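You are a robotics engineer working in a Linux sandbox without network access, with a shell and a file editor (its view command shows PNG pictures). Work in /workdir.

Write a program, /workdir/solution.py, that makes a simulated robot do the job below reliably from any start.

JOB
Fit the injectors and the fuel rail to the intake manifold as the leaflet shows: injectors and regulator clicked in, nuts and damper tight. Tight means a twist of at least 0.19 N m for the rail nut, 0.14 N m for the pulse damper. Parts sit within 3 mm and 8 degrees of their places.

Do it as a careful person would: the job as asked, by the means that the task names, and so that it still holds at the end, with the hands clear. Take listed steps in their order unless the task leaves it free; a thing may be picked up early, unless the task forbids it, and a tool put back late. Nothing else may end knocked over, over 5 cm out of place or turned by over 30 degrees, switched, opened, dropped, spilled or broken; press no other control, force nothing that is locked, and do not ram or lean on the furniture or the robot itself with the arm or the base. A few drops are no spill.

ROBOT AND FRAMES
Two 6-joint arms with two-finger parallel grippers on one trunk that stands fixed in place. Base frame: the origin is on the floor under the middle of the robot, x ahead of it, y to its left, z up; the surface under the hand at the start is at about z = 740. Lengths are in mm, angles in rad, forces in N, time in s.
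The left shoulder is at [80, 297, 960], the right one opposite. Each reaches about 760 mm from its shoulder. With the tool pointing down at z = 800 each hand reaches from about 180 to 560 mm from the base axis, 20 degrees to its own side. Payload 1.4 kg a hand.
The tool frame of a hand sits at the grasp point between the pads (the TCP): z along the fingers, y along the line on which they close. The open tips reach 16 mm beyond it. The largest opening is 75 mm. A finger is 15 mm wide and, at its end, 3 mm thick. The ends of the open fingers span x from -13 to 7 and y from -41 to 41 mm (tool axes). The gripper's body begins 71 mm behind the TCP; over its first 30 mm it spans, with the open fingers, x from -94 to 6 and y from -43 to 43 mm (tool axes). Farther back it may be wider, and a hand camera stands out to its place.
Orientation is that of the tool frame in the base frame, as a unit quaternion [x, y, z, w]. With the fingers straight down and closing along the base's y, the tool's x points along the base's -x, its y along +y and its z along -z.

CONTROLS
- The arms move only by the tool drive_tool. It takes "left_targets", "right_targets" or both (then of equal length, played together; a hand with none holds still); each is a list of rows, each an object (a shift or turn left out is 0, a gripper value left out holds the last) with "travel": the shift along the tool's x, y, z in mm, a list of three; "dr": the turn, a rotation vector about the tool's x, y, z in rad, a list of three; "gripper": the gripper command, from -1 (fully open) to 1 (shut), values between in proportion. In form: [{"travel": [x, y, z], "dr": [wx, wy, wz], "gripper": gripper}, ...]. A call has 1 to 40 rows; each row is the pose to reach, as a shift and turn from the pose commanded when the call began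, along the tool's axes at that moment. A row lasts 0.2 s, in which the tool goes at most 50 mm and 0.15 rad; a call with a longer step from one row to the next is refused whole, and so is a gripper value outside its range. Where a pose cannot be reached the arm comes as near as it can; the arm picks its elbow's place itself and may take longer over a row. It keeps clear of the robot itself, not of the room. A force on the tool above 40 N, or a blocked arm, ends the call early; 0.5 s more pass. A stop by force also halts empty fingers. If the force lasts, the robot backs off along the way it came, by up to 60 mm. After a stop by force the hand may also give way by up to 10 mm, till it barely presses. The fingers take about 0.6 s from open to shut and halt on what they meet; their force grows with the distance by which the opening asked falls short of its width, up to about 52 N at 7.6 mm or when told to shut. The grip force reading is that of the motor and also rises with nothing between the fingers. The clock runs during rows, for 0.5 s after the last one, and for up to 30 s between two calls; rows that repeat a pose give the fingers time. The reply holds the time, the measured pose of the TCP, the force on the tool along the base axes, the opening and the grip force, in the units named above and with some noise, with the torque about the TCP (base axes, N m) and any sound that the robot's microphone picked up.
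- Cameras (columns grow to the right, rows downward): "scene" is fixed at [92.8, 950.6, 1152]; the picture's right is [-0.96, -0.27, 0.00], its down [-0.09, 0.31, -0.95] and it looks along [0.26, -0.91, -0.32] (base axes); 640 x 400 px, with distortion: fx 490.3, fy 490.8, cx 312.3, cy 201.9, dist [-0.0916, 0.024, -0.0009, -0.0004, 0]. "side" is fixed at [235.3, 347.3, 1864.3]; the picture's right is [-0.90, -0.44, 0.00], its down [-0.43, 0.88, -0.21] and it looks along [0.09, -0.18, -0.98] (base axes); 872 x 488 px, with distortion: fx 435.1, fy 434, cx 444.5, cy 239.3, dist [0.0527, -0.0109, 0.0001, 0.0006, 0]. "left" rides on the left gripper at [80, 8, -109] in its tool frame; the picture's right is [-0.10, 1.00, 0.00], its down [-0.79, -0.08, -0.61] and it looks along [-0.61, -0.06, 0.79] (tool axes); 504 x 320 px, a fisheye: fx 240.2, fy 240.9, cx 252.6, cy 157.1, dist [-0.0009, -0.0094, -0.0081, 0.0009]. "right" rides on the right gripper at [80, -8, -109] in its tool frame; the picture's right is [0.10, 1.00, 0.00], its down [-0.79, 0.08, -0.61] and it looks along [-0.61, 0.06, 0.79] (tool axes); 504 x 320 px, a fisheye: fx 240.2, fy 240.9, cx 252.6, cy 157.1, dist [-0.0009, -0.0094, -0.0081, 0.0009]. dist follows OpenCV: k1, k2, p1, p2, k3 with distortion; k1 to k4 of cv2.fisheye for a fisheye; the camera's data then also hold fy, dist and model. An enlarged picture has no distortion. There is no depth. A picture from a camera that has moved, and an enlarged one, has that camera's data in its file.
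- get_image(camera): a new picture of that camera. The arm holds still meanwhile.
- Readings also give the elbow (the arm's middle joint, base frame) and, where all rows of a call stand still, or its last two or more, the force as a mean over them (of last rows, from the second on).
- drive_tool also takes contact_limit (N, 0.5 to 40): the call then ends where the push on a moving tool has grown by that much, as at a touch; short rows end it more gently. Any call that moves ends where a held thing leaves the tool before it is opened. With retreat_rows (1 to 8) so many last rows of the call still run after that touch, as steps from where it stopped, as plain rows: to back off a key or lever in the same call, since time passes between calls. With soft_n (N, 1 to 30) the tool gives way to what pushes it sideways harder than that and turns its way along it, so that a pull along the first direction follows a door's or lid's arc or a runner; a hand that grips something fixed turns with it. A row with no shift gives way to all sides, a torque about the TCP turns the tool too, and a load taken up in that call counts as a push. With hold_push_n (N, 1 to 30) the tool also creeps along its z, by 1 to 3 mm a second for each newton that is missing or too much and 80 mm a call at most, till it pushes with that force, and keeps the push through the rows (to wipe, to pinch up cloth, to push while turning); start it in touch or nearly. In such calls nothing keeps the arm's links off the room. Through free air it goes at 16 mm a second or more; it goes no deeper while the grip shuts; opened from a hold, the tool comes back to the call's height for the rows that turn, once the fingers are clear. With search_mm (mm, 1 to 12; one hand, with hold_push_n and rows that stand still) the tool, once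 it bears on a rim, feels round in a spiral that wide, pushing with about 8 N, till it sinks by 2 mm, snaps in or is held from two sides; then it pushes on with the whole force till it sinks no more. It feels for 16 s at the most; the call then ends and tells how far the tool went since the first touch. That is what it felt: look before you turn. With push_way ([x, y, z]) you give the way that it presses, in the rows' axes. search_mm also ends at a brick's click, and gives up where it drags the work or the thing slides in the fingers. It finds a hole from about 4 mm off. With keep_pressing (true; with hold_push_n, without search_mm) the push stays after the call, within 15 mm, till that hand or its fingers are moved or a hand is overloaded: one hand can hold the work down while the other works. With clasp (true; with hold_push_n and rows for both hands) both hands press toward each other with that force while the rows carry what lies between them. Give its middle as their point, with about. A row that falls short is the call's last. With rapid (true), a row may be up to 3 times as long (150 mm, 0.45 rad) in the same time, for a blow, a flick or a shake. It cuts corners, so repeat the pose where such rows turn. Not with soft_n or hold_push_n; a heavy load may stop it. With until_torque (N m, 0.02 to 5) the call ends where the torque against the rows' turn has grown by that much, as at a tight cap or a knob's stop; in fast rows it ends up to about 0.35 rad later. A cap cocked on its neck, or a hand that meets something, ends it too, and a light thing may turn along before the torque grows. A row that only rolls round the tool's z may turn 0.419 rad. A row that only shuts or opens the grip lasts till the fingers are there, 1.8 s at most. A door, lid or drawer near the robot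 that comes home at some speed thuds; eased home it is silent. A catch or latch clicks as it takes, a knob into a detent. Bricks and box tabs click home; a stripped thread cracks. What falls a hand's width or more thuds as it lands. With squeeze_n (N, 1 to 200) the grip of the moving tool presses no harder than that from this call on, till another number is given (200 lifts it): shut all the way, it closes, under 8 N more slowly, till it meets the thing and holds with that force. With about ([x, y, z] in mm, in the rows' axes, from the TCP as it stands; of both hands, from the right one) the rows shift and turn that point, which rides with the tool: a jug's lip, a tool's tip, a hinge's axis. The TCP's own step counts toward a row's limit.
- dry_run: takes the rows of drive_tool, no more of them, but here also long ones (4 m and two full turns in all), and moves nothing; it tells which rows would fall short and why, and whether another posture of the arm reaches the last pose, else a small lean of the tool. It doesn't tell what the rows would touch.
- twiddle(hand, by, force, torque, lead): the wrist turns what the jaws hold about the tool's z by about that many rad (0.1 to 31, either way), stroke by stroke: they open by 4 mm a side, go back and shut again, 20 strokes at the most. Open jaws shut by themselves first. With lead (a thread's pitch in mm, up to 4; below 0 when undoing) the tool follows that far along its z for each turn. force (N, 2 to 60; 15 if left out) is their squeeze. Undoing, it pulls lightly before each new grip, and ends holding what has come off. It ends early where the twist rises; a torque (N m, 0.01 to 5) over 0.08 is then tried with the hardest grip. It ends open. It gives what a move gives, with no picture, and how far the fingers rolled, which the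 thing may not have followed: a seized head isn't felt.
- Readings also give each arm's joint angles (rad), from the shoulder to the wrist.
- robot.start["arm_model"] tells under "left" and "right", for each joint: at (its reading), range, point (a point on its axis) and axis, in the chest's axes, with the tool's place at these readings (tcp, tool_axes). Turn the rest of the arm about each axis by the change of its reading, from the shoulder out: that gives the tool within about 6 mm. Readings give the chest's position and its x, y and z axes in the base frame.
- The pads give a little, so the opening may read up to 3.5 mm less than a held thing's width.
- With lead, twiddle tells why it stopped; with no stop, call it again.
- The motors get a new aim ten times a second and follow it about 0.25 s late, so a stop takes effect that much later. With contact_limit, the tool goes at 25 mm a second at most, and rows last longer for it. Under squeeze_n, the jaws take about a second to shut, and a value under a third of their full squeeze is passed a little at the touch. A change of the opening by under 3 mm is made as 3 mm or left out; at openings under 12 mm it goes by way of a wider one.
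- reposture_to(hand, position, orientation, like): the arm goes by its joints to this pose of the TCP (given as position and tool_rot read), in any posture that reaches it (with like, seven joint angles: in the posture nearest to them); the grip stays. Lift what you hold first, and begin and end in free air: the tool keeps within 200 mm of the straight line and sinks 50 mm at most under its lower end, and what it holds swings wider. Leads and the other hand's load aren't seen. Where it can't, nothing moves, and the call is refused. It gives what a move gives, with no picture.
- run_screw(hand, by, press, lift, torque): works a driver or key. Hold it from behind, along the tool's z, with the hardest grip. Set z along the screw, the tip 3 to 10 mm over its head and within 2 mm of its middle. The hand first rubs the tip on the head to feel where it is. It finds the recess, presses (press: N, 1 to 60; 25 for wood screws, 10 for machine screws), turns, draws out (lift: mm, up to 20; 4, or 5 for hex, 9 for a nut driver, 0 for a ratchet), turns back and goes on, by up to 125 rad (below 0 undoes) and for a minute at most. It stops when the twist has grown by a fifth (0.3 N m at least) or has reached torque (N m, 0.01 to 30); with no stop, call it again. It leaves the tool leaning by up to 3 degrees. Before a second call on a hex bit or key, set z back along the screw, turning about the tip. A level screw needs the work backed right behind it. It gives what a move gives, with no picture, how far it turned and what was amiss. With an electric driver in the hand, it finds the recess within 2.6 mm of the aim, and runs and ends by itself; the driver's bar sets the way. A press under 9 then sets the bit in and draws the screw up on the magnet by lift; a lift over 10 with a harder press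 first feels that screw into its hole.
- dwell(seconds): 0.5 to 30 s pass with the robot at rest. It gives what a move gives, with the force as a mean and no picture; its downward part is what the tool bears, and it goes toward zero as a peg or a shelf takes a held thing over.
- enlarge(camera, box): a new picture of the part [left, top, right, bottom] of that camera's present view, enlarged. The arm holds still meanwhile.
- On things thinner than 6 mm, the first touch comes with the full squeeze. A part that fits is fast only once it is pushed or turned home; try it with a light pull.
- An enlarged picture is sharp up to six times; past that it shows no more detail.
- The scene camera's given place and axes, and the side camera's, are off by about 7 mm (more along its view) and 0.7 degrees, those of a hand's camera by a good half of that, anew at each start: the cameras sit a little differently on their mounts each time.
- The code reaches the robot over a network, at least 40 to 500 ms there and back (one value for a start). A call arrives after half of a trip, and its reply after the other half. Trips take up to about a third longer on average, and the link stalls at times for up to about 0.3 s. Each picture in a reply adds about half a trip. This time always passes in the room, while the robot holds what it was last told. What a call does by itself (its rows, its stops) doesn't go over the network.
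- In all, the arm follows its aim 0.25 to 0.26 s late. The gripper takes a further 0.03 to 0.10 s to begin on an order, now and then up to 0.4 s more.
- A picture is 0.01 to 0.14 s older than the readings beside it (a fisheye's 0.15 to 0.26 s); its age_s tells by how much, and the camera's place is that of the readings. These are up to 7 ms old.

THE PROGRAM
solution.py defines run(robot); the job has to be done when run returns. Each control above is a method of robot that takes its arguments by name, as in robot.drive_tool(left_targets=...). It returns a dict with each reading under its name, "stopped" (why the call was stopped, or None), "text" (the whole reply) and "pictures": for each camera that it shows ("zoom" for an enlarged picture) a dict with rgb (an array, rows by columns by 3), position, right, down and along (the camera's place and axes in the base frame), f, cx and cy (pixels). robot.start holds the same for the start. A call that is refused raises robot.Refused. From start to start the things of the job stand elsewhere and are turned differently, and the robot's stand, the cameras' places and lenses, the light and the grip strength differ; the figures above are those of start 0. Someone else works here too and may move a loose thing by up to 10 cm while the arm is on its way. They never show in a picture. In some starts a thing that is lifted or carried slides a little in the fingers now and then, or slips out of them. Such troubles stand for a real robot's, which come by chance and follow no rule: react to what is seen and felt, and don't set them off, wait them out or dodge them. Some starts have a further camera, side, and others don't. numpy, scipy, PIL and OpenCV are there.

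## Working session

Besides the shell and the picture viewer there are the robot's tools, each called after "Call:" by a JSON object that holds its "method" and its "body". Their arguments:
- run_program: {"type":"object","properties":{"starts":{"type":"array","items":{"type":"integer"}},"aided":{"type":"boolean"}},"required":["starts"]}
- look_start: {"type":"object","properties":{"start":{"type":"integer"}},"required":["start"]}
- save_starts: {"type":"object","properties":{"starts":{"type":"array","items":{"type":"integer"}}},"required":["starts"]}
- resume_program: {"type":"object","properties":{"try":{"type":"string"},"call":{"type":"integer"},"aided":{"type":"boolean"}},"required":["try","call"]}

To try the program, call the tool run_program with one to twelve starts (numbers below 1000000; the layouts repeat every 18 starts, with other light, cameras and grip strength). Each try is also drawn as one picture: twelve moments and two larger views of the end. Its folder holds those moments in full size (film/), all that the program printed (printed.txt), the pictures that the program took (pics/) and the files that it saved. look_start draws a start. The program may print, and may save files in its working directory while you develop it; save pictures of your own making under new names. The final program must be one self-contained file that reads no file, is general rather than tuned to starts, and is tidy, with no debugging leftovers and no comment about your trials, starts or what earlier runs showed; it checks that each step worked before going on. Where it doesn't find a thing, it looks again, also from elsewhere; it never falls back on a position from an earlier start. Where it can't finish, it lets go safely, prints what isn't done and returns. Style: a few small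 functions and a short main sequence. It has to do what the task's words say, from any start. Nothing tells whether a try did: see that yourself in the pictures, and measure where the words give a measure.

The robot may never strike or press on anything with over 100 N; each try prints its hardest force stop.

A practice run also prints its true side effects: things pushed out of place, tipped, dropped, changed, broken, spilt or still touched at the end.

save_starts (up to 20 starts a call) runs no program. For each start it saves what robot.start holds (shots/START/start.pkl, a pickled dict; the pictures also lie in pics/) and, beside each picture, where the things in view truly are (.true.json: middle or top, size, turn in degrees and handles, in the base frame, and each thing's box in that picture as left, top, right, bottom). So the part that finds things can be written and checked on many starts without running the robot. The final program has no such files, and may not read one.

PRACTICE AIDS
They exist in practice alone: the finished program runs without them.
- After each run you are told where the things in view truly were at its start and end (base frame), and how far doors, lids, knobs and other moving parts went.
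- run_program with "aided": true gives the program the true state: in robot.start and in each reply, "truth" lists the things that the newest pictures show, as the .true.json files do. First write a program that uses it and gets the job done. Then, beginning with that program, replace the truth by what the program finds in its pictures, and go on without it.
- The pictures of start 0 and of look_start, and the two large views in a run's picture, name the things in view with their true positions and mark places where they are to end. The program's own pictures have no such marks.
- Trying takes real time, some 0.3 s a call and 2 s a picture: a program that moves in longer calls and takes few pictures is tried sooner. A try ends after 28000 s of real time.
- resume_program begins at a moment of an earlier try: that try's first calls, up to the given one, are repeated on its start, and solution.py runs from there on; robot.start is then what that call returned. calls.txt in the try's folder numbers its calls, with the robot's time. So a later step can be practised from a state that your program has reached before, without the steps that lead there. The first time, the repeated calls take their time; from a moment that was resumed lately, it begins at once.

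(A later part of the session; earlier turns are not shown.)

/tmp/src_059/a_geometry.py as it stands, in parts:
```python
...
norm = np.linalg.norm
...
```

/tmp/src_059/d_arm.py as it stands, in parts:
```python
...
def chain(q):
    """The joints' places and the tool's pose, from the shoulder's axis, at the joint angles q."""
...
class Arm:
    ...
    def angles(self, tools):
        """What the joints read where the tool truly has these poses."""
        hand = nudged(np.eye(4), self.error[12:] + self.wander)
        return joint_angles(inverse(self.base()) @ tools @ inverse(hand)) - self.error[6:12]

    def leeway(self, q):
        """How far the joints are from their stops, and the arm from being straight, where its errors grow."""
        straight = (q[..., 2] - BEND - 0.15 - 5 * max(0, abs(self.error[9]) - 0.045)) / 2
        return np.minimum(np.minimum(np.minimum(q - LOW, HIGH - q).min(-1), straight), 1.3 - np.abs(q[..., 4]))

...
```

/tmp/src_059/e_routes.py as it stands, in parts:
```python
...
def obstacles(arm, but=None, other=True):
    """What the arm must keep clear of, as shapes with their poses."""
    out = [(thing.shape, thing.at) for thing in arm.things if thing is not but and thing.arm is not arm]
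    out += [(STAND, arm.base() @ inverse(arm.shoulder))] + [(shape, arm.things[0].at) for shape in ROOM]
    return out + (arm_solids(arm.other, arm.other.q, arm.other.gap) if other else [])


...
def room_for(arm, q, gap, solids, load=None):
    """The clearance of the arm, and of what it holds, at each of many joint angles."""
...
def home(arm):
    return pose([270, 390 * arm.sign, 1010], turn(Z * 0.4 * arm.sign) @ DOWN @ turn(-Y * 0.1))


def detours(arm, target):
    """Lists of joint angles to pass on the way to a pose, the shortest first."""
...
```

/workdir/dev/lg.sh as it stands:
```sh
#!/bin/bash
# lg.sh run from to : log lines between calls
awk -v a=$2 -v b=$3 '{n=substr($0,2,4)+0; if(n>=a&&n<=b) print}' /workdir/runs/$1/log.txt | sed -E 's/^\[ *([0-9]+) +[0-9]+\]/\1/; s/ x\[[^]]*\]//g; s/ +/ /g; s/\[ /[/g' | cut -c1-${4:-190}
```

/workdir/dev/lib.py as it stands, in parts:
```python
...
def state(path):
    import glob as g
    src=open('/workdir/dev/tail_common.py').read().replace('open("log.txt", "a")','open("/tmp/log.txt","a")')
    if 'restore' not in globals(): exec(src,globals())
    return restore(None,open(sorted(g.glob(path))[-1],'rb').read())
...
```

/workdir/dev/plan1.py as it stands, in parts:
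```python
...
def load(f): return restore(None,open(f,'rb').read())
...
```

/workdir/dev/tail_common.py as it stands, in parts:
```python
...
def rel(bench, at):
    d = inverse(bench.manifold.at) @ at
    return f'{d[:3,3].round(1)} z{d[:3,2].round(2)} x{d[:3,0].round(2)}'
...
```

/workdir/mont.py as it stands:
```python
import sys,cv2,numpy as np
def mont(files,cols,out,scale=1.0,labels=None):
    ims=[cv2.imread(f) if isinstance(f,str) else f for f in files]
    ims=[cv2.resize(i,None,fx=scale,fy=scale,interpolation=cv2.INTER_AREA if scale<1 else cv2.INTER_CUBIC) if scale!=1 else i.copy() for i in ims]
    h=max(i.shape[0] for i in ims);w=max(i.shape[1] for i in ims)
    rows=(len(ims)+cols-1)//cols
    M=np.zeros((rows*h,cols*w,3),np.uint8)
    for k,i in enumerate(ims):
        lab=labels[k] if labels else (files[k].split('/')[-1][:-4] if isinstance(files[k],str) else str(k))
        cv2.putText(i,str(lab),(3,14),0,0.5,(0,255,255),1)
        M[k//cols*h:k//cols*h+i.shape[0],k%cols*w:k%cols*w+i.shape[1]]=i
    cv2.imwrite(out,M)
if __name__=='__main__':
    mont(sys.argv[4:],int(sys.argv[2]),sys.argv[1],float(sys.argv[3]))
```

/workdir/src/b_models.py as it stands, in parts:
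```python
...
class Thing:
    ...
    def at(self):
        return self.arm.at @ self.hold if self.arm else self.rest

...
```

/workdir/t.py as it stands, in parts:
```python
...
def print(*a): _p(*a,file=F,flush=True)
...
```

Call:
{"method": "run_program", "body": {"starts": [90,91,92,93,94,95,96,99,106], "aided": true}}

```text
start 90: the program ran to its end; ended at 2916 s after 1642 calls; force stops 0; side effects: none; picture: runs/064_start90/film.png
truly, at the start (base frame, mm): injector seal middle [427.0, 391.0, 772.0], turned -90.0 degrees; injector seal middle [452.0, 359.0, 772.0], turned -90.0 degrees; injector seal middle [428.0, 327.0, 772.0], turned -90.0 degrees; injector seal middle [452.0, 295.0, 772.0], turned -90.0 degrees; rail spacer middle [319.0, -248.0, 783.0], turned -103.0 degrees; rail spacer middle [308.0, -297.0, 783.0], turned -103.0 degrees; fuel rail middle [314.0, 38.0, 777.0], turned -90.0 degrees; fuel injector middle [364.0, 306.0, 749.0], turned -13.0 degrees; fuel injector middle [533.0, 253.0, 749.0], turned -42.0 degrees; fuel injector middle [297.0, 401.0, 749.0], turned -86.0 degrees; fuel injector middle [378.0, 73.0, 753.0], turned -173.0 degrees; rail nut middle [377.0, -261.0, 771.0], turned -103.0 degrees; rail nut middle [366.0, -310.0, 771.0], turned -103.0 degrees; pressure regulator middle [573.0, -301.0, 758.0], turned 25.0 degrees; pulse damper middle [328.0, -346.0, 781.0], turned -103.0 degrees; yellow nut driver middle [441.0, -365.0, 808.0], turned -103.0 degrees
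truly, at the end (base frame, mm): injector seal middle [425.0, 44.0, 789.0], turned -146.0 degrees; injector seal middle [425.0, -132.0, 789.0], turned -59.0 degrees; injector seal middle [425.0, 132.0, 789.0], turned 65.0 degrees; injector seal middle [425.0, -44.0, 789.0], turned -107.0 degrees; rail spacer middle [452.0, -88.0, 855.0], turned -8.0 degrees; rail spacer middle [452.0, 88.0, 855.0], turned 13.0 degrees; fuel rail middle [439.0, -1.0, 867.0], turned -90.0 degrees; fuel injector middle [416.0, -44.0, 816.0], turned -89.0 degrees; fuel injector middle [416.0, 132.0, 816.0], turned -90.0 degrees; fuel injector middle [416.0, -132.0, 816.0], turned -88.0 degrees; fuel injector middle [416.0, 44.0, 816.0], turned -90.0 degrees; rail nut middle [451.0, -88.0, 883.0], turned -44.0 degrees; rail nut middle [451.0, 88.0, 883.0], turned 23.0 degrees; pressure regulator middle [424.0, -168.0, 902.0], turned -90.0 degrees; pulse damper middle [426.0, 159.0, 896.0], turned 62.0 degrees; yellow nut driver middle [441.0, -365.0, 808.0], turned -103.0 degrees

start 91: the program ran to its end; ended at 3176 s after 1914 calls; force stops 0; side effects: none; picture: runs/064_start91/film.png
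truly, at the start (base frame, mm): injector seal middle [406.0, 259.0, 772.0], turned -83.0 degrees; injector seal middle [434.0, 231.0, 772.0], turned -83.0 degrees; injector seal middle [415.0, 196.0, 772.0], turned -83.0 degrees; injector seal middle [443.0, 167.0, 772.0], turned -83.0 degrees; rail spacer middle [495.0, -345.0, 783.0], turned -95.0 degrees; rail spacer middle [491.0, -395.0, 783.0], turned -95.0 degrees; fuel rail middle [400.0, -143.0, 777.0], turned -93.0 degrees; fuel injector middle [648.0, 308.0, 749.0], turned -150.0 degrees; fuel injector middle [648.0, 103.0, 753.0], turned 64.0 degrees; fuel injector middle [542.0, 126.0, 749.0], turned -96.0 degrees; fuel injector middle [619.0, 198.0, 749.0], turned 154.0 degrees; rail nut middle [555.0, -350.0, 771.0], turned -95.0 degrees; rail nut middle [551.0, -400.0, 771.0], turned -95.0 degrees; pressure regulator middle [544.0, -523.0, 758.0], turned 26.0 degrees; pulse damper middle [517.0, -440.0, 781.0], turned -95.0 degrees; number three inlet cap middle [483.0, 460.0, 762.0], turned -90.0 degrees
truly, at the end (base frame, mm): injector seal middle [525.0, 32.0, 789.0], turned -79.0 degrees; injector seal middle [525.0, -144.0, 789.0], turned -38.0 degrees; injector seal middle [525.0, -56.0, 789.0], turned -99.0 degrees; injector seal middle [525.0, -232.0, 789.0], turned -96.0 degrees; rail spacer middle [552.0, -188.0, 855.0], turned -80.0 degrees; rail spacer middle [552.0, -12.0, 855.0], turned -36.0 degrees; fuel rail middle [539.0, -100.0, 867.0], turned -90.0 degrees; fuel injector middle [516.0, -56.0, 816.0], turned -91.0 degrees; fuel injector middle [516.0, 32.0, 816.0], turned -89.0 degrees; fuel injector middle [516.0, -232.0, 816.0], turned -90.0 degrees; fuel injector middle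 [516.0, -144.0, 816.0], turned -89.0 degrees; rail nut middle [551.0, -188.0, 883.0], turned -67.0 degrees; rail nut middle [551.0, -12.0, 883.0], turned -53.0 degrees; pressure regulator middle [524.0, -267.0, 902.0], turned -90.0 degrees; pulse damper middle [526.0, 60.0, 896.0], turned -25.0 degrees; number three inlet cap middle [483.0, 460.0, 762.0], turned -90.0 degrees
Trouble: the regulator cannot be brought to its place as it lies.

start 92: the program ran to its end; ended at 3706 s after 2166 calls; force stops 0; side effects: fr rail on the floor; fr regulator on the floor; picture: runs/064_start92/film.png
truly, at the start (base frame, mm): injector seal middle [490.0, 398.0, 772.0], turned -90.0 degrees; injector seal middle [514.0, 366.0, 772.0], turned -90.0 degrees; injector seal middle [490.0, 334.0, 772.0], turned -90.0 degrees; injector seal middle [514.0, 302.0, 772.0], turned -90.0 degrees; rail spacer middle [492.0, -224.0, 783.0], turned -90.0 degrees; rail spacer middle [492.0, -274.0, 783.0], turned -90.0 degrees; fuel rail middle [451.0, 80.0, 777.0], turned -95.0 degrees; fuel injector middle [666.0, 481.0, 749.0], turned 76.0 degrees; fuel injector middle [802.0, 445.0, 749.0], turned -67.0 degrees; fuel injector middle [528.0, 233.0, 760.0], turned 72.0 degrees; fuel injector middle [427.0, 424.0, 749.0], turned -8.0 degrees; rail nut middle [552.0, -224.0, 771.0], turned -90.0 degrees; rail nut middle [552.0, -274.0, 771.0], turned -90.0 degrees; pressure regulator middle [413.0, -177.0, 758.0], turned -179.0 degrees; pulse damper middle [522.0, -317.0, 781.0], turned -90.0 degrees; fittings board middle [567.0, -269.0, 753.0], turned -90.0 degrees
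truly, at the end (base frame, mm): injector seal middle [575.0, -82.0, 789.0], turned -102.0 degrees; injector seal middle [575.0, 6.0, 789.0], turned -134.0 degrees; injector seal middle [575.0, 182.0, 789.0], turned -131.0 degrees; injector seal middle [575.0, 94.0, 789.0], turned -62.0 degrees; rail spacer middle [602.0, 138.0, 855.0], turned -30.0 degrees; rail spacer middle [601.0, -38.0, 855.0], turned -94.0 degrees; fuel rail middle [262.0, -274.0, 25.0], turned -160.0 degrees; fuel injector middle [566.0, 94.0, 816.0], turned -91.0 degrees; fuel injector middle [566.0, -82.0, 816.0], turned -89.0 degrees; fuel injector middle [566.0, 6.0, 816.0], turned -89.0 degrees; fuel injector middle [566.0, 182.0, 816.0], turned -89.0 degrees; rail nut middle [552.0, -224.0, 771.0], turned -90.0 degrees; rail nut middle [552.0, -274.0, 771.0], turned -90.0 degrees; pressure regulator middle [149.0, -272.0, 15.0], turned 2.0 degrees; pulse damper middle [522.0, -317.0, 781.0], turned -90.0 degrees; injector rack middle [575.0, 350.0, 753.0], turned -90.0 degrees
Trouble: the injector has been shifted.
Trouble: the injector does not change hands.
Trouble: the injector has been shifted.
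Trouble: the injector is not where it was.
Trouble: the injector is not where it was.
Trouble: no further injector is to be found.
Trouble: the injector has been shifted.
Trouble: the injector is not where it was.
Trouble: the right arm falls short.
Trouble: the rail is not where it was.
Trouble: the rail cannot be brought to its place as it lies.
Trouble: no further rail is to be found.
Trouble: no further rail is to be found.
Trouble: no further rail is to be found.
Trouble: no further rail is to be found.
Trouble: no further rail is to be found.
Trouble: no further rail is to be found.
GAVE UP no further rail is to be found

start 93: the program ran to its end; ended at 2734 s after 1648 calls; force stops 0; side effects: none; picture: runs/064_start93/film.png
truly, at the start (base frame, mm): injector seal middle [292.0, 249.0, 772.0], turned -90.0 degrees; injector seal middle [315.0, 217.0, 772.0], turned -90.0 degrees; injector seal middle [291.0, 185.0, 772.0], turned -90.0 degrees; injector seal middle [315.0, 153.0, 772.0], turned -90.0 degrees; rail spacer middle [393.0, -436.0, 783.0], turned -67.0 degrees; rail spacer middle [413.0, -482.0, 783.0], turned -67.0 degrees; fuel rail middle [316.0, -66.0, 777.0], turned -92.0 degrees; fuel injector middle [606.0, 303.0, 749.0], turned -21.0 degrees; fuel injector middle [443.0, 336.0, 749.0], turned -158.0 degrees; fuel injector middle [538.0, 180.0, 749.0], turned 180.0 degrees; fuel injector middle [437.0, 109.0, 753.0], turned 69.0 degrees; rail nut middle [448.0, -413.0, 771.0], turned -67.0 degrees; rail nut middle [468.0, -459.0, 771.0], turned -67.0 degrees; pressure regulator middle [283.0, -327.0, 758.0], turned 70.0 degrees; pulse damper middle [457.0, -510.0, 781.0], turned -67.0 degrees; number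 three inlet cap middle [383.0, 460.0, 762.0], turned -90.0 degrees
truly, at the end (base frame, mm): injector seal middle [425.0, -144.0, 789.0], turned 148.0 degrees; injector seal middle [425.0, -56.0, 789.0], turned 55.0 degrees; injector seal middle [425.0, 32.0, 789.0], turned -71.0 degrees; injector seal middle [425.0, -231.0, 789.0], turned 24.0 degrees; rail spacer middle [451.0, -188.0, 855.0], turned -13.0 degrees; rail spacer middle [452.0, -12.0, 855.0], turned -36.0 degrees; fuel rail middle [440.0, -100.0, 867.0], turned -90.0 degrees; fuel injector middle [416.0, 32.0, 816.0], turned -92.0 degrees; fuel injector middle [416.0, -56.0, 816.0], turned -89.0 degrees; fuel injector middle [416.0, -144.0, 816.0], turned -88.0 degrees; fuel injector middle [416.0, -232.0, 816.0], turned -89.0 degrees; rail nut middle [451.0, -188.0, 883.0], turned -49.0 degrees; rail nut middle [451.0, -12.0, 883.0], turned 84.0 degrees; pressure regulator middle [425.0, -267.0, 902.0], turned -84.0 degrees; pulse damper middle [426.0, 60.0, 896.0], turned 10.0 degrees; number three inlet cap middle [383.0, 460.0, 762.0], turned -90.0 degrees
Trouble: the seal is not where it was.
Trouble: the right arm falls short.

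start 94: the program ran to its end; ended at 2373 s after 1600 calls; force stops 0; side effects: none; picture: runs/064_start94/film.png
truly, at the start (base frame, mm): injector seal middle [390.0, 298.0, 772.0], turned -90.0 degrees; injector seal middle [414.0, 266.0, 772.0], turned -90.0 degrees; injector seal middle [390.0, 234.0, 772.0], turned -90.0 degrees; injector seal middle [414.0, 202.0, 772.0], turned -90.0 degrees; rail spacer middle [373.0, -301.0, 783.0], turned -90.0 degrees; rail spacer middle [373.0, -351.0, 783.0], turned -90.0 degrees; fuel rail middle [381.0, -31.0, 777.0], turned -92.0 degrees; fuel injector middle [519.0, 142.0, 755.0], turned -32.0 degrees; fuel injector middle [429.0, 426.0, 749.0], turned 141.0 degrees; fuel injector middle [316.0, 235.0, 749.0], turned -1.0 degrees; fuel injector middle [542.0, 391.0, 749.0], turned 132.0 degrees; rail nut middle [433.0, -301.0, 771.0], turned -90.0 degrees; rail nut middle [433.0, -351.0, 771.0], turned -90.0 degrees; pressure regulator middle [483.0, -472.0, 758.0], turned -4.0 degrees; pulse damper middle [402.0, -394.0, 781.0], turned -90.0 degrees; yellow nut driver middle [517.0, -388.0, 808.0], turned -90.0 degrees
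truly, at the end (base frame, mm): injector seal middle [475.0, 82.0, 789.0], turned 47.0 degrees; injector seal middle [475.0, -182.0, 789.0], turned -59.0 degrees; injector seal middle [475.0, -6.0, 789.0], turned -141.0 degrees; injector seal middle [475.0, -94.0, 789.0], turned -76.0 degrees; rail spacer middle [501.0, -138.0, 855.0], turned -44.0 degrees; rail spacer middle [502.0, 38.0, 855.0], turned 0.0 degrees; fuel rail middle [490.0, -50.0, 867.0], turned -90.0 degrees; fuel injector middle [466.0, -182.0, 816.0], turned -91.0 degrees; fuel injector middle [466.0, -6.0, 816.0], turned -90.0 degrees; fuel injector middle [466.0, -94.0, 816.0], turned -91.0 degrees; fuel injector middle [466.0, 82.0, 816.0], turned -89.0 degrees; rail nut middle [501.0, -138.0, 883.0], turned -68.0 degrees; rail nut middle [501.0, 38.0, 883.0], turned 6.0 degrees; pressure regulator middle [474.0, -217.0, 902.0], turned -88.0 degrees; pulse damper middle [476.0, 110.0, 896.0], turned 16.0 degrees; yellow nut driver middle [517.0, -388.0, 808.0], turned -90.0 degrees

start 95: the program ran to its end; ended at 2703 s after 1958 calls; force stops 0; side effects: none; picture: runs/064_start95/film.png
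truly, at the start (base frame, mm): injector seal middle [340.0, 348.0, 772.0], turned -90.0 degrees; injector seal middle [364.0, 316.0, 772.0], turned -90.0 degrees; injector seal middle [340.0, 284.0, 772.0], turned -90.0 degrees; injector seal middle [364.0, 252.0, 772.0], turned -90.0 degrees; rail spacer middle [342.0, -255.0, 783.0], turned -90.0 degrees; rail spacer middle [342.0, -305.0, 783.0], turned -90.0 degrees; fuel rail middle [358.0, 6.0, 768.0], turned 85.0 degrees; fuel injector middle [578.0, 412.0, 749.0], turned -104.0 degrees; fuel injector middle [328.0, 391.0, 749.0], turned -98.0 degrees; fuel injector middle [491.0, 177.0, 755.0], turned 76.0 degrees; fuel injector middle [595.0, 276.0, 749.0], turned -11.0 degrees; rail nut middle [402.0, -255.0, 771.0], turned -90.0 degrees; rail nut middle [402.0, -305.0, 771.0], turned -90.0 degrees; pressure regulator middle [431.0, -411.0, 758.0], turned -174.0 degrees; pulse damper middle [371.0, -348.0, 781.0], turned -90.0 degrees; rail rest middle [285.0, 4.0, 754.0], turned -81.0 degrees
truly, at the end (base frame, mm): injector seal middle [425.0, -44.0, 789.0], turned 2.0 degrees; injector seal middle [425.0, 132.0, 789.0], turned 63.0 degrees; injector seal middle [425.0, 44.0, 789.0], turned -161.0 degrees; injector seal middle [425.0, -132.0, 789.0], turned -87.0 degrees; rail spacer middle [452.0, -88.0, 855.0], turned -15.0 degrees; rail spacer middle [452.0, 88.0, 855.0], turned 18.0 degrees; fuel rail middle [440.0, -1.0, 867.0], turned -90.0 degrees; fuel injector middle [416.0, 44.0, 816.0], turned -90.0 degrees; fuel injector middle [416.0, -44.0, 816.0], turned -90.0 degrees; fuel injector middle [416.0, -132.0, 816.0], turned -89.0 degrees; fuel injector middle [416.0, 132.0, 816.0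], turned -90.0 degrees; rail nut middle [451.0, -88.0, 883.0], turned 23.0 degrees; rail nut middle [451.0, 88.0, 883.0], turned 24.0 degrees; pressure regulator middle [425.0, -168.0, 902.0], turned -88.0 degrees; pulse damper middle [426.0, 159.0, 896.0], turned 66.0 degrees; yellow nut driver middle [486.0, -342.0, 808.0], turned -90.0 degrees
Trouble: the right arm was stopped on its way.
Trouble: the damper does not go into its seat.

start 96: the program ran to its end; ended at 2992 s after 1845 calls; force stops 0; side effects: none; picture: runs/064_start96/film.png
truly, at the start (base frame, mm): injector seal middle [390.0, 298.0, 772.0], turned -90.0 degrees; injector seal middle [414.0, 266.0, 772.0], turned -90.0 degrees; injector seal middle [390.0, 234.0, 772.0], turned -90.0 degrees; injector seal middle [414.0, 202.0, 772.0], turned -90.0 degrees; rail spacer middle [500.0, -377.0, 783.0], turned -67.0 degrees; rail spacer middle [520.0, -423.0, 783.0], turned -67.0 degrees; fuel rail middle [330.0, -15.0, 777.0], turned -89.0 degrees; fuel injector middle [470.0, 150.0, 753.0], turned 95.0 degrees; fuel injector middle [358.0, 396.0, 749.0], turned 44.0 degrees; fuel injector middle [606.0, 299.0, 749.0], turned -130.0 degrees; fuel injector middle [468.0, 374.0, 749.0], turned -117.0 degrees; rail nut middle [555.0, -353.0, 771.0], turned -67.0 degrees; rail nut middle [575.0, -399.0, 771.0], turned -67.0 degrees; pressure regulator middle [301.0, -367.0, 758.0], turned 151.0 degrees; pulse damper middle [564.0, -450.0, 781.0], turned -67.0 degrees; rail rest middle [316.0, -15.0, 754.0], turned -89.0 degrees
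truly, at the end (base frame, mm): injector seal middle [475.0, -6.0, 789.0], turned -162.0 degrees; injector seal middle [475.0, -182.0, 789.0], turned -74.0 degrees; injector seal middle [475.0, -94.0, 789.0], turned -56.0 degrees; injector seal middle [475.0, 82.0, 789.0], turned 90.0 degrees; rail spacer middle [501.0, -138.0, 855.0], turned -36.0 degrees; rail spacer middle [502.0, 38.0, 855.0], turned -31.0 degrees; fuel rail middle [490.0, -50.0, 867.0], turned -90.0 degrees; fuel injector middle [466.0, -183.0, 816.0], turned -87.0 degrees; fuel injector middle [466.0, -6.0, 816.0], turned -90.0 degrees; fuel injector middle [466.0, 82.0, 816.0], turned -93.0 degrees; fuel injector middle [466.0, -94.0, 816.0], turned -89.0 degrees; rail nut middle [501.0, -138.0, 883.0], turned -67.0 degrees; rail nut middle [501.0, 38.0, 883.0], turned -36.0 degrees; pressure regulator middle [475.0, -217.0, 902.0], turned -89.0 degrees; pulse damper middle [476.0, 110.0, 896.0], turned 23.0 degrees; number three inlet cap middle [433.0, 510.0, 762.0], turned -90.0 degrees

start 99: the program ran to its end; ended at 2656 s after 1725 calls; force stops 0; side effects: none; picture: runs/064_start99/film.png
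truly, at the start (base frame, mm): injector seal middle [503.0, 348.0, 772.0], turned -101.0 degrees; injector seal middle [520.0, 312.0, 772.0], turned -101.0 degrees; injector seal middle [491.0, 286.0, 772.0], turned -101.0 degrees; injector seal middle [508.0, 249.0, 772.0], turned -101.0 degrees; rail spacer middle [402.0, -336.0, 783.0], turned -109.0 degrees; rail spacer middle [386.0, -383.0, 783.0], turned -109.0 degrees; fuel rail middle [356.0, -8.0, 763.0], turned 81.0 degrees; fuel injector middle [383.0, 202.0, 749.0], turned -158.0 degrees; fuel injector middle [511.0, -37.0, 777.0], turned -89.0 degrees; fuel injector middle [576.0, 137.0, 755.0], turned 48.0 degrees; fuel injector middle [392.0, 345.0, 749.0], turned -158.0 degrees; rail nut middle [459.0, -356.0, 771.0], turned -109.0 degrees; rail nut middle [442.0, -403.0, 771.0], turned -109.0 degrees; pressure regulator middle [639.0, -348.0, 758.0], turned -7.0 degrees; pulse damper middle [400.0, -434.0, 781.0], turned -109.0 degrees; rail rest middle [334.0, 31.0, 754.0], turned -97.0 degrees
truly, at the end (base frame, mm): injector seal middle [475.0, 82.0, 789.0], turned -140.0 degrees; injector seal middle [475.0, -181.0, 789.0], turned -117.0 degrees; injector seal middle [475.0, -6.0, 789.0], turned -156.0 degrees; injector seal middle [475.0, -94.0, 789.0], turned -135.0 degrees; rail spacer middle [501.0, -138.0, 855.0], turned -139.0 degrees; rail spacer middle [502.0, 38.0, 855.0], turned 12.0 degrees; fuel rail middle [490.0, -50.0, 867.0], turned -90.0 degrees; fuel injector middle [466.0, -6.0, 816.0], turned -91.0 degrees; fuel injector middle [466.0, 82.0, 816.0], turned -91.0 degrees; fuel injector middle [466.0, -94.0, 816.0], turned -89.0 degrees; fuel injector middle [466.0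, -182.0, 816.0], turned -89.0 degrees; rail nut middle [501.0, -138.0, 883.0], turned -124.0 degrees; rail nut middle [501.0, 38.0, 883.0], turned 10.0 degrees; pressure regulator middle [476.0, -217.0, 902.0], turned -88.0 degrees; pulse damper middle [476.0, 110.0, 896.0], turned -66.0 degrees; yellow nut driver middle [511.0, -465.0, 808.0], turned -109.0 degrees

start 106: the program ran to its end; ended at 288 s after 173 calls; force stops 0; side effects: none; picture: runs/064_start106/film.png
truly, at the start (base frame, mm): injector seal middle [391.0, 428.0, 772.0], turned -87.0 degrees; injector seal middle [417.0, 397.0, 772.0], turned -87.0 degrees; injector seal middle [395.0, 364.0, 772.0], turned -87.0 degrees; injector seal middle [420.0, 334.0, 772.0], turned -87.0 degrees; rail spacer middle [403.0, -139.0, 783.0], turned -99.0 degrees; rail spacer middle [395.0, -188.0, 783.0], turned -99.0 degrees; fuel rail middle [393.0, 100.0, 777.0], turned -86.0 degrees; fuel injector middle [455.0, 252.0, 749.0], turned 161.0 degrees; fuel injector middle [697.0, 215.0, 750.0], turned 21.0 degrees; fuel injector middle [664.0, 382.0, 749.0], turned -83.0 degrees; fuel injector middle [648.0, 471.0, 749.0], turned 96.0 degrees; rail nut middle [462.0, -147.0, 771.0], turned -99.0 degrees; rail nut middle [455.0, -197.0, 771.0], turned -99.0 degrees; pressure regulator middle [534.0, -334.0, 758.0], turned -85.0 degrees; pulse damper middle [419.0, -235.0, 781.0], turned -99.0 degrees; yellow nut driver middle [533.0, -246.0, 808.0], turned -99.0 degrees
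truly, at the end (base frame, mm): injector seal middle [391.0, 428.0, 772.0], turned -87.0 degrees; injector seal middle [417.0, 397.0, 772.0], turned -87.0 degrees; injector seal middle [395.0, 364.0, 772.0], turned -87.0 degrees; injector seal middle [420.0, 334.0, 772.0], turned -87.0 degrees; rail spacer middle [403.0, -139.0, 783.0], turned -99.0 degrees; rail spacer middle [395.0, -188.0, 783.0], turned -99.0 degrees; fuel rail middle [393.0, 100.0, 777.0], turned -86.0 degrees; fuel injector middle [455.0, 252.0, 749.0], turned 161.0 degrees; fuel injector middle [697.0, 215.0, 750.0], turned 21.0 degrees; fuel injector middle [664.0, 382.0, 749.0], turned -83.0 degrees; fuel injector middle [648.0, 471.0, 749.0], turned 96.0 degrees; rail nut middle [462.0, -147.0, 771.0], turned -99.0 degrees; rail nut middle [455.0, -197.0, 771.0], turned -99.0 degrees; pressure regulator middle [534.0, -334.0, 758.0], turned -85.0 degrees; pulse damper middle [419.0, -235.0, 781.0], turned -99.0 degrees; yellow nut driver middle [533.0, -246.0, 808.0], turned -99.0 degrees
Trouble: the right arm finds no free way.
Trouble: the right arm finds no free way.
Trouble: the right arm finds no free way.
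Trouble: the right arm finds no free way.
Trouble: the right arm finds no free way.
Trouble: the right arm finds no free way.
Trouble: the right arm finds no free way.
Trouble: the right arm finds no free way.
Trouble: the right arm finds no free way.
Trouble: the right arm finds no free way.
Trouble: the right arm finds no free way.
Trouble: the right arm finds no free way.
Trouble: the right arm finds no free way.
Trouble: the right arm finds no free way.
Trouble: the right arm finds no free way.
Trouble: the right arm finds no free way.
Trouble: the right arm finds no free way.
Trouble: the right arm finds no free way.
Trouble: the right arm finds no free way.
Trouble: the right arm finds no free way.
GAVE UP the right arm finds no free way
```

```bash
cd /workdir; cat runs/064_start106/log.txt | cut -c1-220 | head -40; dev/lg.sh 064_start92 1400 1800 190 | head -70
```

```text
[  12    18]   measure 0.75 0.2s l[ 0.2 -1.1  1.1] 
[  24    50]   measure 0.75 0.4s l[ 0.2 -1.1  1.1] 
[  24    50]   measure 0.75 0.5s l[-3.8  2.2  1. ] 
[  24    51]   measure 0.76 0.4s l[-0.3  3.  -1.5] 
[  24    51]   measure 0.74 0.5s l[-0.4 -0.8  0.1] 
[  50    79]   measure 0.67 0.5s r[ 3.2 -2.4  0.4] 
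[  62    97]   measure 0.67 0.7s r[ 3.2 -2.4  0.4] 
[  62    98]   measure 0.74 0.7s r[-2.  -2.1  0. ] 
[  62    98]   measure 0.74 0.6s r[-0.6 -1.6  1. ] 
[  62    99]   measure 0.71 0.7s r[-3.7 -1.5  0.9] 
[  78   120] large seal board 0.82 [-46.7 285.2   0.5] z[ 0. -0.  1.] x[ 1.    0.05 -0.  ]
[  78   127] large fittings board 0.79 [ -56.7 -293.6   -3.8] z[0.   0.01 1.  ] x[ 0.99 -0.15 -0.  ]
[  78   175] large rail 0.75 [-149.5    0.4   12.4] z[ 0.01 -0.    1.  ] x[ 1.    0.07 -0.01]
[  78   179] large rail rest 0.32 [-180.6  -36.6   -3.4] z[ 0.   -0.02  1.  ] x[ 1.   -0.01 -0.  ]
[  78   188] large leaflet 0.83 [229.2 100.5  -2.9] z[ 0.06 -0.    1.  ] x[ 1.   -0.   -0.06]
[  81   195] inspect nut driver [ 545. -245.  836.] 0.70 [  16.5 -348.5   10.2] z[-0.02  0.01  1.  ] x[-1.   -0.02 -0.02]
[  84   197] inspect spacer [ 414. -137.  783.] 0.69 [-123.5 -238.9   22. ] z[0.02 0.01 1.  ] x[-1.    0.05  0.02]
[  87   200] inspect spacer [ 407. -187.  784.] 0.67 [-131.7 -288.    22.4] z[0.02 0.   1.  ] x[-1.    0.    0.02]
[  88   201] inspect nut [ 474. -146.  771.] 0.75 [ -66.5 -248.    25.3] z[ 0. -0.  1.] x[-0.62 -0.79 -0.  ]
[  89   202] inspect nut [ 466. -196.  772.] 0.77 [ -73.8 -297.1   25.6] z[ 0. -0.  1.] x[-0.99  0.14  0.  ]
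[  90   204] inspect damper [ 430. -233.  794.] 0.65 [-109.6 -335.3   25.9] z[0.01 0.01 1.  ] x[-1.    0.    0.01]
[  97   261] inspect regulator [ 540. -318.  757.] 0.61 [  23.7 -429.4   17. ] z[-0.97 -0.1  -0.23] x[ 0.09 -0.99  0.07]
[  97   265] TROUBLE the right arm finds no free way  <move <park <close_view <inspect <search <survey <persist
[ 101   272] recovered None
[ 101   275] TROUBLE the right arm finds no free way  <move <park <close_view <inspect <search <survey <persist
[ 105   283] recovered None
[ 105   286] TROUBLE the right arm finds no free way  <move <park <close_view <inspect <search <survey <persist
[ 109   292] recovered None
[ 109   296] TROUBLE the right arm finds no free way  <move <park <close_view <inspect <search <survey <persist
[ 113   303] recovered None
[ 113   307] TROUBLE the right arm finds no free way  <move <park <close_view <inspect <search <survey <persist
[ 117   316] recovered None
[ 117   319] TROUBLE the right arm finds no free way  <move <park <close_view <inspect <search <survey <persist
[ 121   328] recovered None
[ 121   331] TROUBLE the right arm finds no free way  <move <park <close_view <inspect <search <survey <persist
[ 125   338] recovered None
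[ 125   341] TROUBLE the right arm finds no free way  <move <park <close_view <inspect <search <survey <persist
[ 129   348] recovered None
[ 129   351] TROUBLE the right arm finds no free way  <move <park <close_view <inspect <search <survey <persist
[ 133   355] recovered None
1401 look right rail 0.71 moved [-1.2 0.6 0.3] [-227.8 -113.9 186.9] z[-0.44 0.56 0.7 ]
1404 gripped r F [2.1 1.4 0.9] gap 20.2 [-252.4 -103. 194.6]
1410 hold right 0.61 [0.6 0.9 -0.4 0.3 -0.1 1.1] gap 19.8
1420 measure 0.58 2.0s r[4.1 1. 0.3] l[-0.6 -0.5 0.7] hold[-0. -0.3 -0.1 -0. 0.2 -0.5] [5. 2.9 137.7] z[0.01 0.02 1. ]
1433 measure 0.58 1.9s r[0.3 -0.3 -0.1] l[0.1 -0.4 -0.4] hold[-0.5 0. 0.2 -0.1 -0.1 -0.1] [1.4 1.3 129.8] z[-0. -0. 1.]
1446 measure 0.59 2.1s r[0.8 -0.9 -0.1] l[0.1 -0.7 -0. ] hold[-0.4 0.1 -0. 0.1 -0. -0.1] [1.9 1.2 124.2] z[-0. -0. 1.]
1459 measure 0.59 1.8s r[-0.4 0.6 -0.6] l[0.3 0.4 0.2] hold[0.3 0. -0. 0. 0.1 0.1] [0.9 1.9 122. ] z[0. 0. 1.]
1472 measure 0.60 2.0s r[-0.1 0.7 -0.1] l[0.2 -0.4 -0.5] hold[-0. -0.2 0. -0. -0. -0.2] [0. 1. 122.9] z[0. 0.01 1. ]
1475 push3 r F [-2.3 -2.8 5.1] gap 21.8 load [5.3 6.6 111.9] z[-0.08 -0.08 0.99]
1488 measure 0.21 12.1s r[0. 0. 0.] l[0. 0. 0.] [0. 0. 102.7] z[0. 0. 1.]
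1489 TROUBLE the right arm falls short <follow <follow_ <move <go_and_see <watch <is_seated <fit_part <fit_next <persist
1497 recovered None
1497 grip right rail h-18 t1.50 [0. 0. 102.7] z[0. 0. 1.]
1503 look right rail 0.05 moved [0. 0. 0.] [0. 0. 102.7] z[0. 0. 1.]
1503 TROUBLE the rail is not where it was <look <grip <pick_up <take_easiest <fetch <insert <fit_part <fit_next <persist
1509 recovered None
1509 LOOK_FOR rail [596.1 52.12 866.2 ]
1517 large rail 0.68 [-62. -44.1 45.5] z[-0.02 -0.01 -1. ]
1518 grip right rail h-18 t2.10 [-62. -44.1 48.4] z[-0.02 -0.01 -1. ]
1524 look right rail 0.72 moved [-0.3 0.7 -3.6] [-62.2 -43.6 44.8] z[-0.02 0. -1. ]
1532 look right rail 0.71 moved [-0.7 0.7 0.1] [-62.9 -42.8 44.8] z[-0.02 0. -1. ]
1538 gripped r F [3. 1.8 0.7] gap 19.8 [-62.4 -61. 20.4]
1542 hold right 0.69 [0.1 -2.3 -0.3 0. -0. 0.3] gap 19.8
1542 TROUBLE the rail cannot be brought to its place as it lies <fetch <insert <fit_part <fit_next <persist
1547 PUT_AWAY right
1550 push3 r F [-0.2 -0.7 3.7] gap 19.8 load [-176.9 -161.4 163.6] z[0.79 -0.45 -0.43]
1553 !! drive_tool None {} ['heard: thud']
1554 !! drive_tool None {} ['heard: thud, thud']
1554 recovered None
1554 LOOK_FOR rail [416.12 -133.29 893.96]
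1563 large rail 0.14 [-16.2 -21.5 117.5] z[0.4 0.14 0.91]
1568 large rail 0.14 [-30.8 -17. 120.8] z[0.37 0.1 0.93]
1585 large rail 0.10 [34.3 9. 111. ] z[-0.95 -0.18 0.25]
1601 large rail 0.13 [-17.4 -28.1 136.9] z[-0.99 0.04 0.13]
1617 large rail 0.12 [-14.8 -0.8 122.5] z[-0.93 -0.01 0.37]
1633 large rail 0.13 [9.1 -1.1 98.3] z[-0.47 0.09 0.88]
1649 large rail 0.10 [-17.7 4. 145.5] z[-0.37 0.08 -0.92]
1665 large rail 0.14 [16.2 22.6 96.1] z[0.25 0. 0.97]
1665 TROUBLE no further rail is to be found <look_for <fit_next <persist
1670 recovered None
1670 LOOK_FOR rail None
1685 large rail 0.10 [23.2 9.2 141.3] z[-0.33 0.1 -0.94]
1701 large rail 0.13 [-26.1 -16. 111.9] z[0.21 0.13 0.97]
1717 large rail 0.10 [-3.5 -4.6 138.7] z[-0.98 0.18 -0.07]
1733 large rail 0.13 [-12.6 -11.9 109.9] z[-0.35 0.08 0.93]
1749 large rail 0.09 [-12.8 6.3 102.2] z[0.24 -0.04 0.97]
1765 large rail 0.14 [-11.5 -0.5 104.1] z[0.27 0.05 0.96]
1765 TROUBLE no further rail is to be found <look_for <fit_next <persist
1770 recovered None
1770 LOOK_FOR rail None
1785 large rail 0.09 [-19.7 11.7 107.4] z[0.17 -0.07 0.98]
```

```bash
cd /workdir; cat > /tmp/a.py <<'E'
exec(open('dev/lib.py').read())
for f in ('runs/064_start106/st/0097_trouble.pkl','runs/064_start106/st/0105_trouble.pkl','runs/060_start83/st/0238_trouble.pkl'):
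    b=state(f);arm=b.arms[1]
    print(rel(b,arm.at),arm.q,arm.leeway(arm.q),arm.gap,arm.load and arm.load.kind.name,'other',arm.other.at[:3,3],arm.angles(home(arm)))
    sol=obstacles(arm);names=[t.kind.name for t in b.things if t.arm is not arm]+['stand','r1','r2','r3','r4','links','body','fingers']
    print({n:round(float(room_for(arm,arm.q[None],arm.gap,[s],arm.load)[0]),1) for n,s in zip(names,sol) if room_for(arm,arm.q[None],arm.gap,[s],arm.load)[0]<24})
    target=home(arm);out=[]
    for stops in detours(arm, target):
        stops = [arm.q, *stops, arm.angles(target)]
        path = np.vstack([arm.q] + [np.linspace(a, b, int(norm(b - a) / 0.04) + 3)[1:] for a, b in zip(stops, stops[1:])])
        room = room_for(arm, path, arm.gap, sol, arm.load)
        gone = np.r_[0, np.cumsum(norm(np.diff(chain(path)[1][:, :3, 3], axis=0), axis=1))]
        wanted = np.minimum(np.minimum(room[0] + 0.15 * gone, room[-1] + 0.15 * (gone[-1] - gone)) - 2, 18)
        i=(room-wanted).argmin();out.append((round((room-wanted).min(),1),round(room[i],1),i,len(path),min((room_for(arm,path[i][None],arm.gap,[s],arm.load)[0],n) for n,s in zip(names,sol))[1]))
    print(out[:19]);print(sorted(out)[-3:])
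E
OMP_NUM_THREADS=1 python3 /tmp/a.py | sed 's/np.float64//g;s/np.int64//g'; python3 mont.py /tmp/m.png 4 0.6 runs/064_start92/ov/{1472,1488,1503,1524,1542}_*
```

```text
[   7.9 -431.8   94.7] z[-0.   -0.19 -0.98] x[ 0.03  0.98 -0.19] [-0.08  0.96  0.97  1.25  0.18  1.51] 0.23617146238576314 75.0 None other [ 269.02  390.78 1009.28] [-0.4  -0.1   1.79  1.4  -0.   -0.01]
{}
[((-22.2), (-4.2), (36), 54, 'r1'), ((-25.8), (-7.8), (57), 75, 'r1'), ((-24.8), (-6.8), (39), 58, 'r1'), ((-27.0), (-9.0), (56), 78, 'r1'), ((-24.3), (-6.3), (43), 62, 'r1'), ((-25.2), (-7.2), (57), 75, 'r1'), ((-31.5), (-13.5), (39), 60, 'r1'), ((-31.7), (-13.7), (57), 79, 'r1'), ((-30.6), (-12.6), (50), 71, 'r1'), ((-24.4), (-6.4), (56), 74, 'r1'), ((-42.4), (-24.4), (39), 65, 'r1'), ((-39.8), (-21.8), (57), 82, 'r1'), ((-43.6), (-25.6), (57), 85, 'r1'), ((-23.3), (-5.4), (57), 74, 'r1'), ((-71.4), (-53.4), (41), 83, 'r1'), ((-70.1), (-52.1), (57), 95, 'r1'), ((-70.2), (-52.2), (57), 96, 'r1'), ((-22.6), (-4.6), (50), 83, 'r1'), ((-66.0), (-48.0), (54), 77, 'r1')]
[((-15.5), (-3.3), (77), 86, 'r1'), ((-13.8), (2.0), (71), 88, 'r1'), ((-10.4), (-0.7), (83), 90, 'r1')]
[   7.  -418.3  164.6] z[-0.01 -0.19 -0.98] x[ 0.03  0.98 -0.19] [-0.05  0.96  0.68  1.54  0.18  1.54] -0.005060986018465163 75.0 None other [ 268.72  390.38 1009.35] [-0.4  -0.1   1.79  1.4  -0.   -0.01]
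{}
[((-18.2), (-0.3), (38), 58, 'r1'), ((-23.2), (-5.2), (50), 68, 'r1'), ((-21.5), (-3.6), (41), 61, 'r1'), ((-24.7), (-6.7), (51), 71, 'r1'), ((-25.4), (-7.4), (52), 72, 'r1'), ((-22.6), (-4.6), (49), 67, 'r1'), ((-28.5), (-10.5), (44), 63, 'r1'), ((-29.8), (-11.8), (52), 72, 'r1'), ((-31.8), (-13.8), (53), 75, 'r1'), ((-21.8), (-4.0), (50), 67, 'r1'), ((-39.3), (-21.3), (43), 67, 'r1'), ((-38.7), (-20.7), (53), 76, 'r1'), ((-40.4), (-22.4), (51), 76, 'r1'), ((-20.7), (-3.0), (51), 68, 'r1'), ((-70.1), (-52.1), (44), 82, 'r1'), ((-70.1), (-52.1), (51), 89, 'r1'), ((-70.1), (-52.1), (50), 88, 'r1'), ((-24.6), (-6.6), (53), 88, 'r1'), ((-69.8), (-51.8), (54), 79, 'r1')]
[((-15.5), (-3.3), (69), 78, 'r1'), ((-13.7), (2.1), (67), 84, 'r1'), ((-10.4), (-0.7), (76), 83, 'r1')]
[-143.1  -44.1  182.3] z[ 0.59  0.4  -0.7 ] x[-0.58 -0.4  -0.71] [1.12 0.13 2.05 0.23 0.37 0.48] 0.8313149236375853 75.0 None other [415.62 135.72 815.51] [-0.35 -0.07  1.76  1.35  0.05  0.14]
{'links': 23.8}
[((-18.6), (-0.6), (10), 51, 'body'), ((-40.4), (-22.4), (13), 61, 'links'), ((-17.1), (0.9), (10), 58, 'body'), ((-40.4), (-22.4), (13), 67, 'links'), ((-19.1), (-1.1), (10), 61, 'links'), ((-46.7), (-28.7), (13), 65, 'links'), ((-19.5), (-1.5), (8), 63, 'links'), ((-46.7), (-28.7), (13), 74, 'links'), ((-31.6), (-13.6), (12), 67, 'links'), ((-57.0), (-39.0), (15), 74, 'links'), ((-33.3), (-15.3), (9), 75, 'links'), ((-57.0), (-39.0), (15), 90, 'links'), ((-40.0), (-22.0), (13), 82, 'links'), ((-79.3), (-61.3), (18), 104, 'links'), ((-56.9), (-38.9), (10), 102, 'links'), ((-79.3), (-61.3), (18), 127, 'links'), ((-53.1), (-35.1), (14), 112, 'links'), ((-29.1), (-11.1), (10), 74, 'links'), ((-24.3), (-6.3), (48), 74, 'body')]
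[((-13.1), (4.9), (9), 82, 'links'), ((-12.4), (5.6), (68), 78, 'r1'), ((-11.5), (6.5), (70), 79, 'r1')]
```

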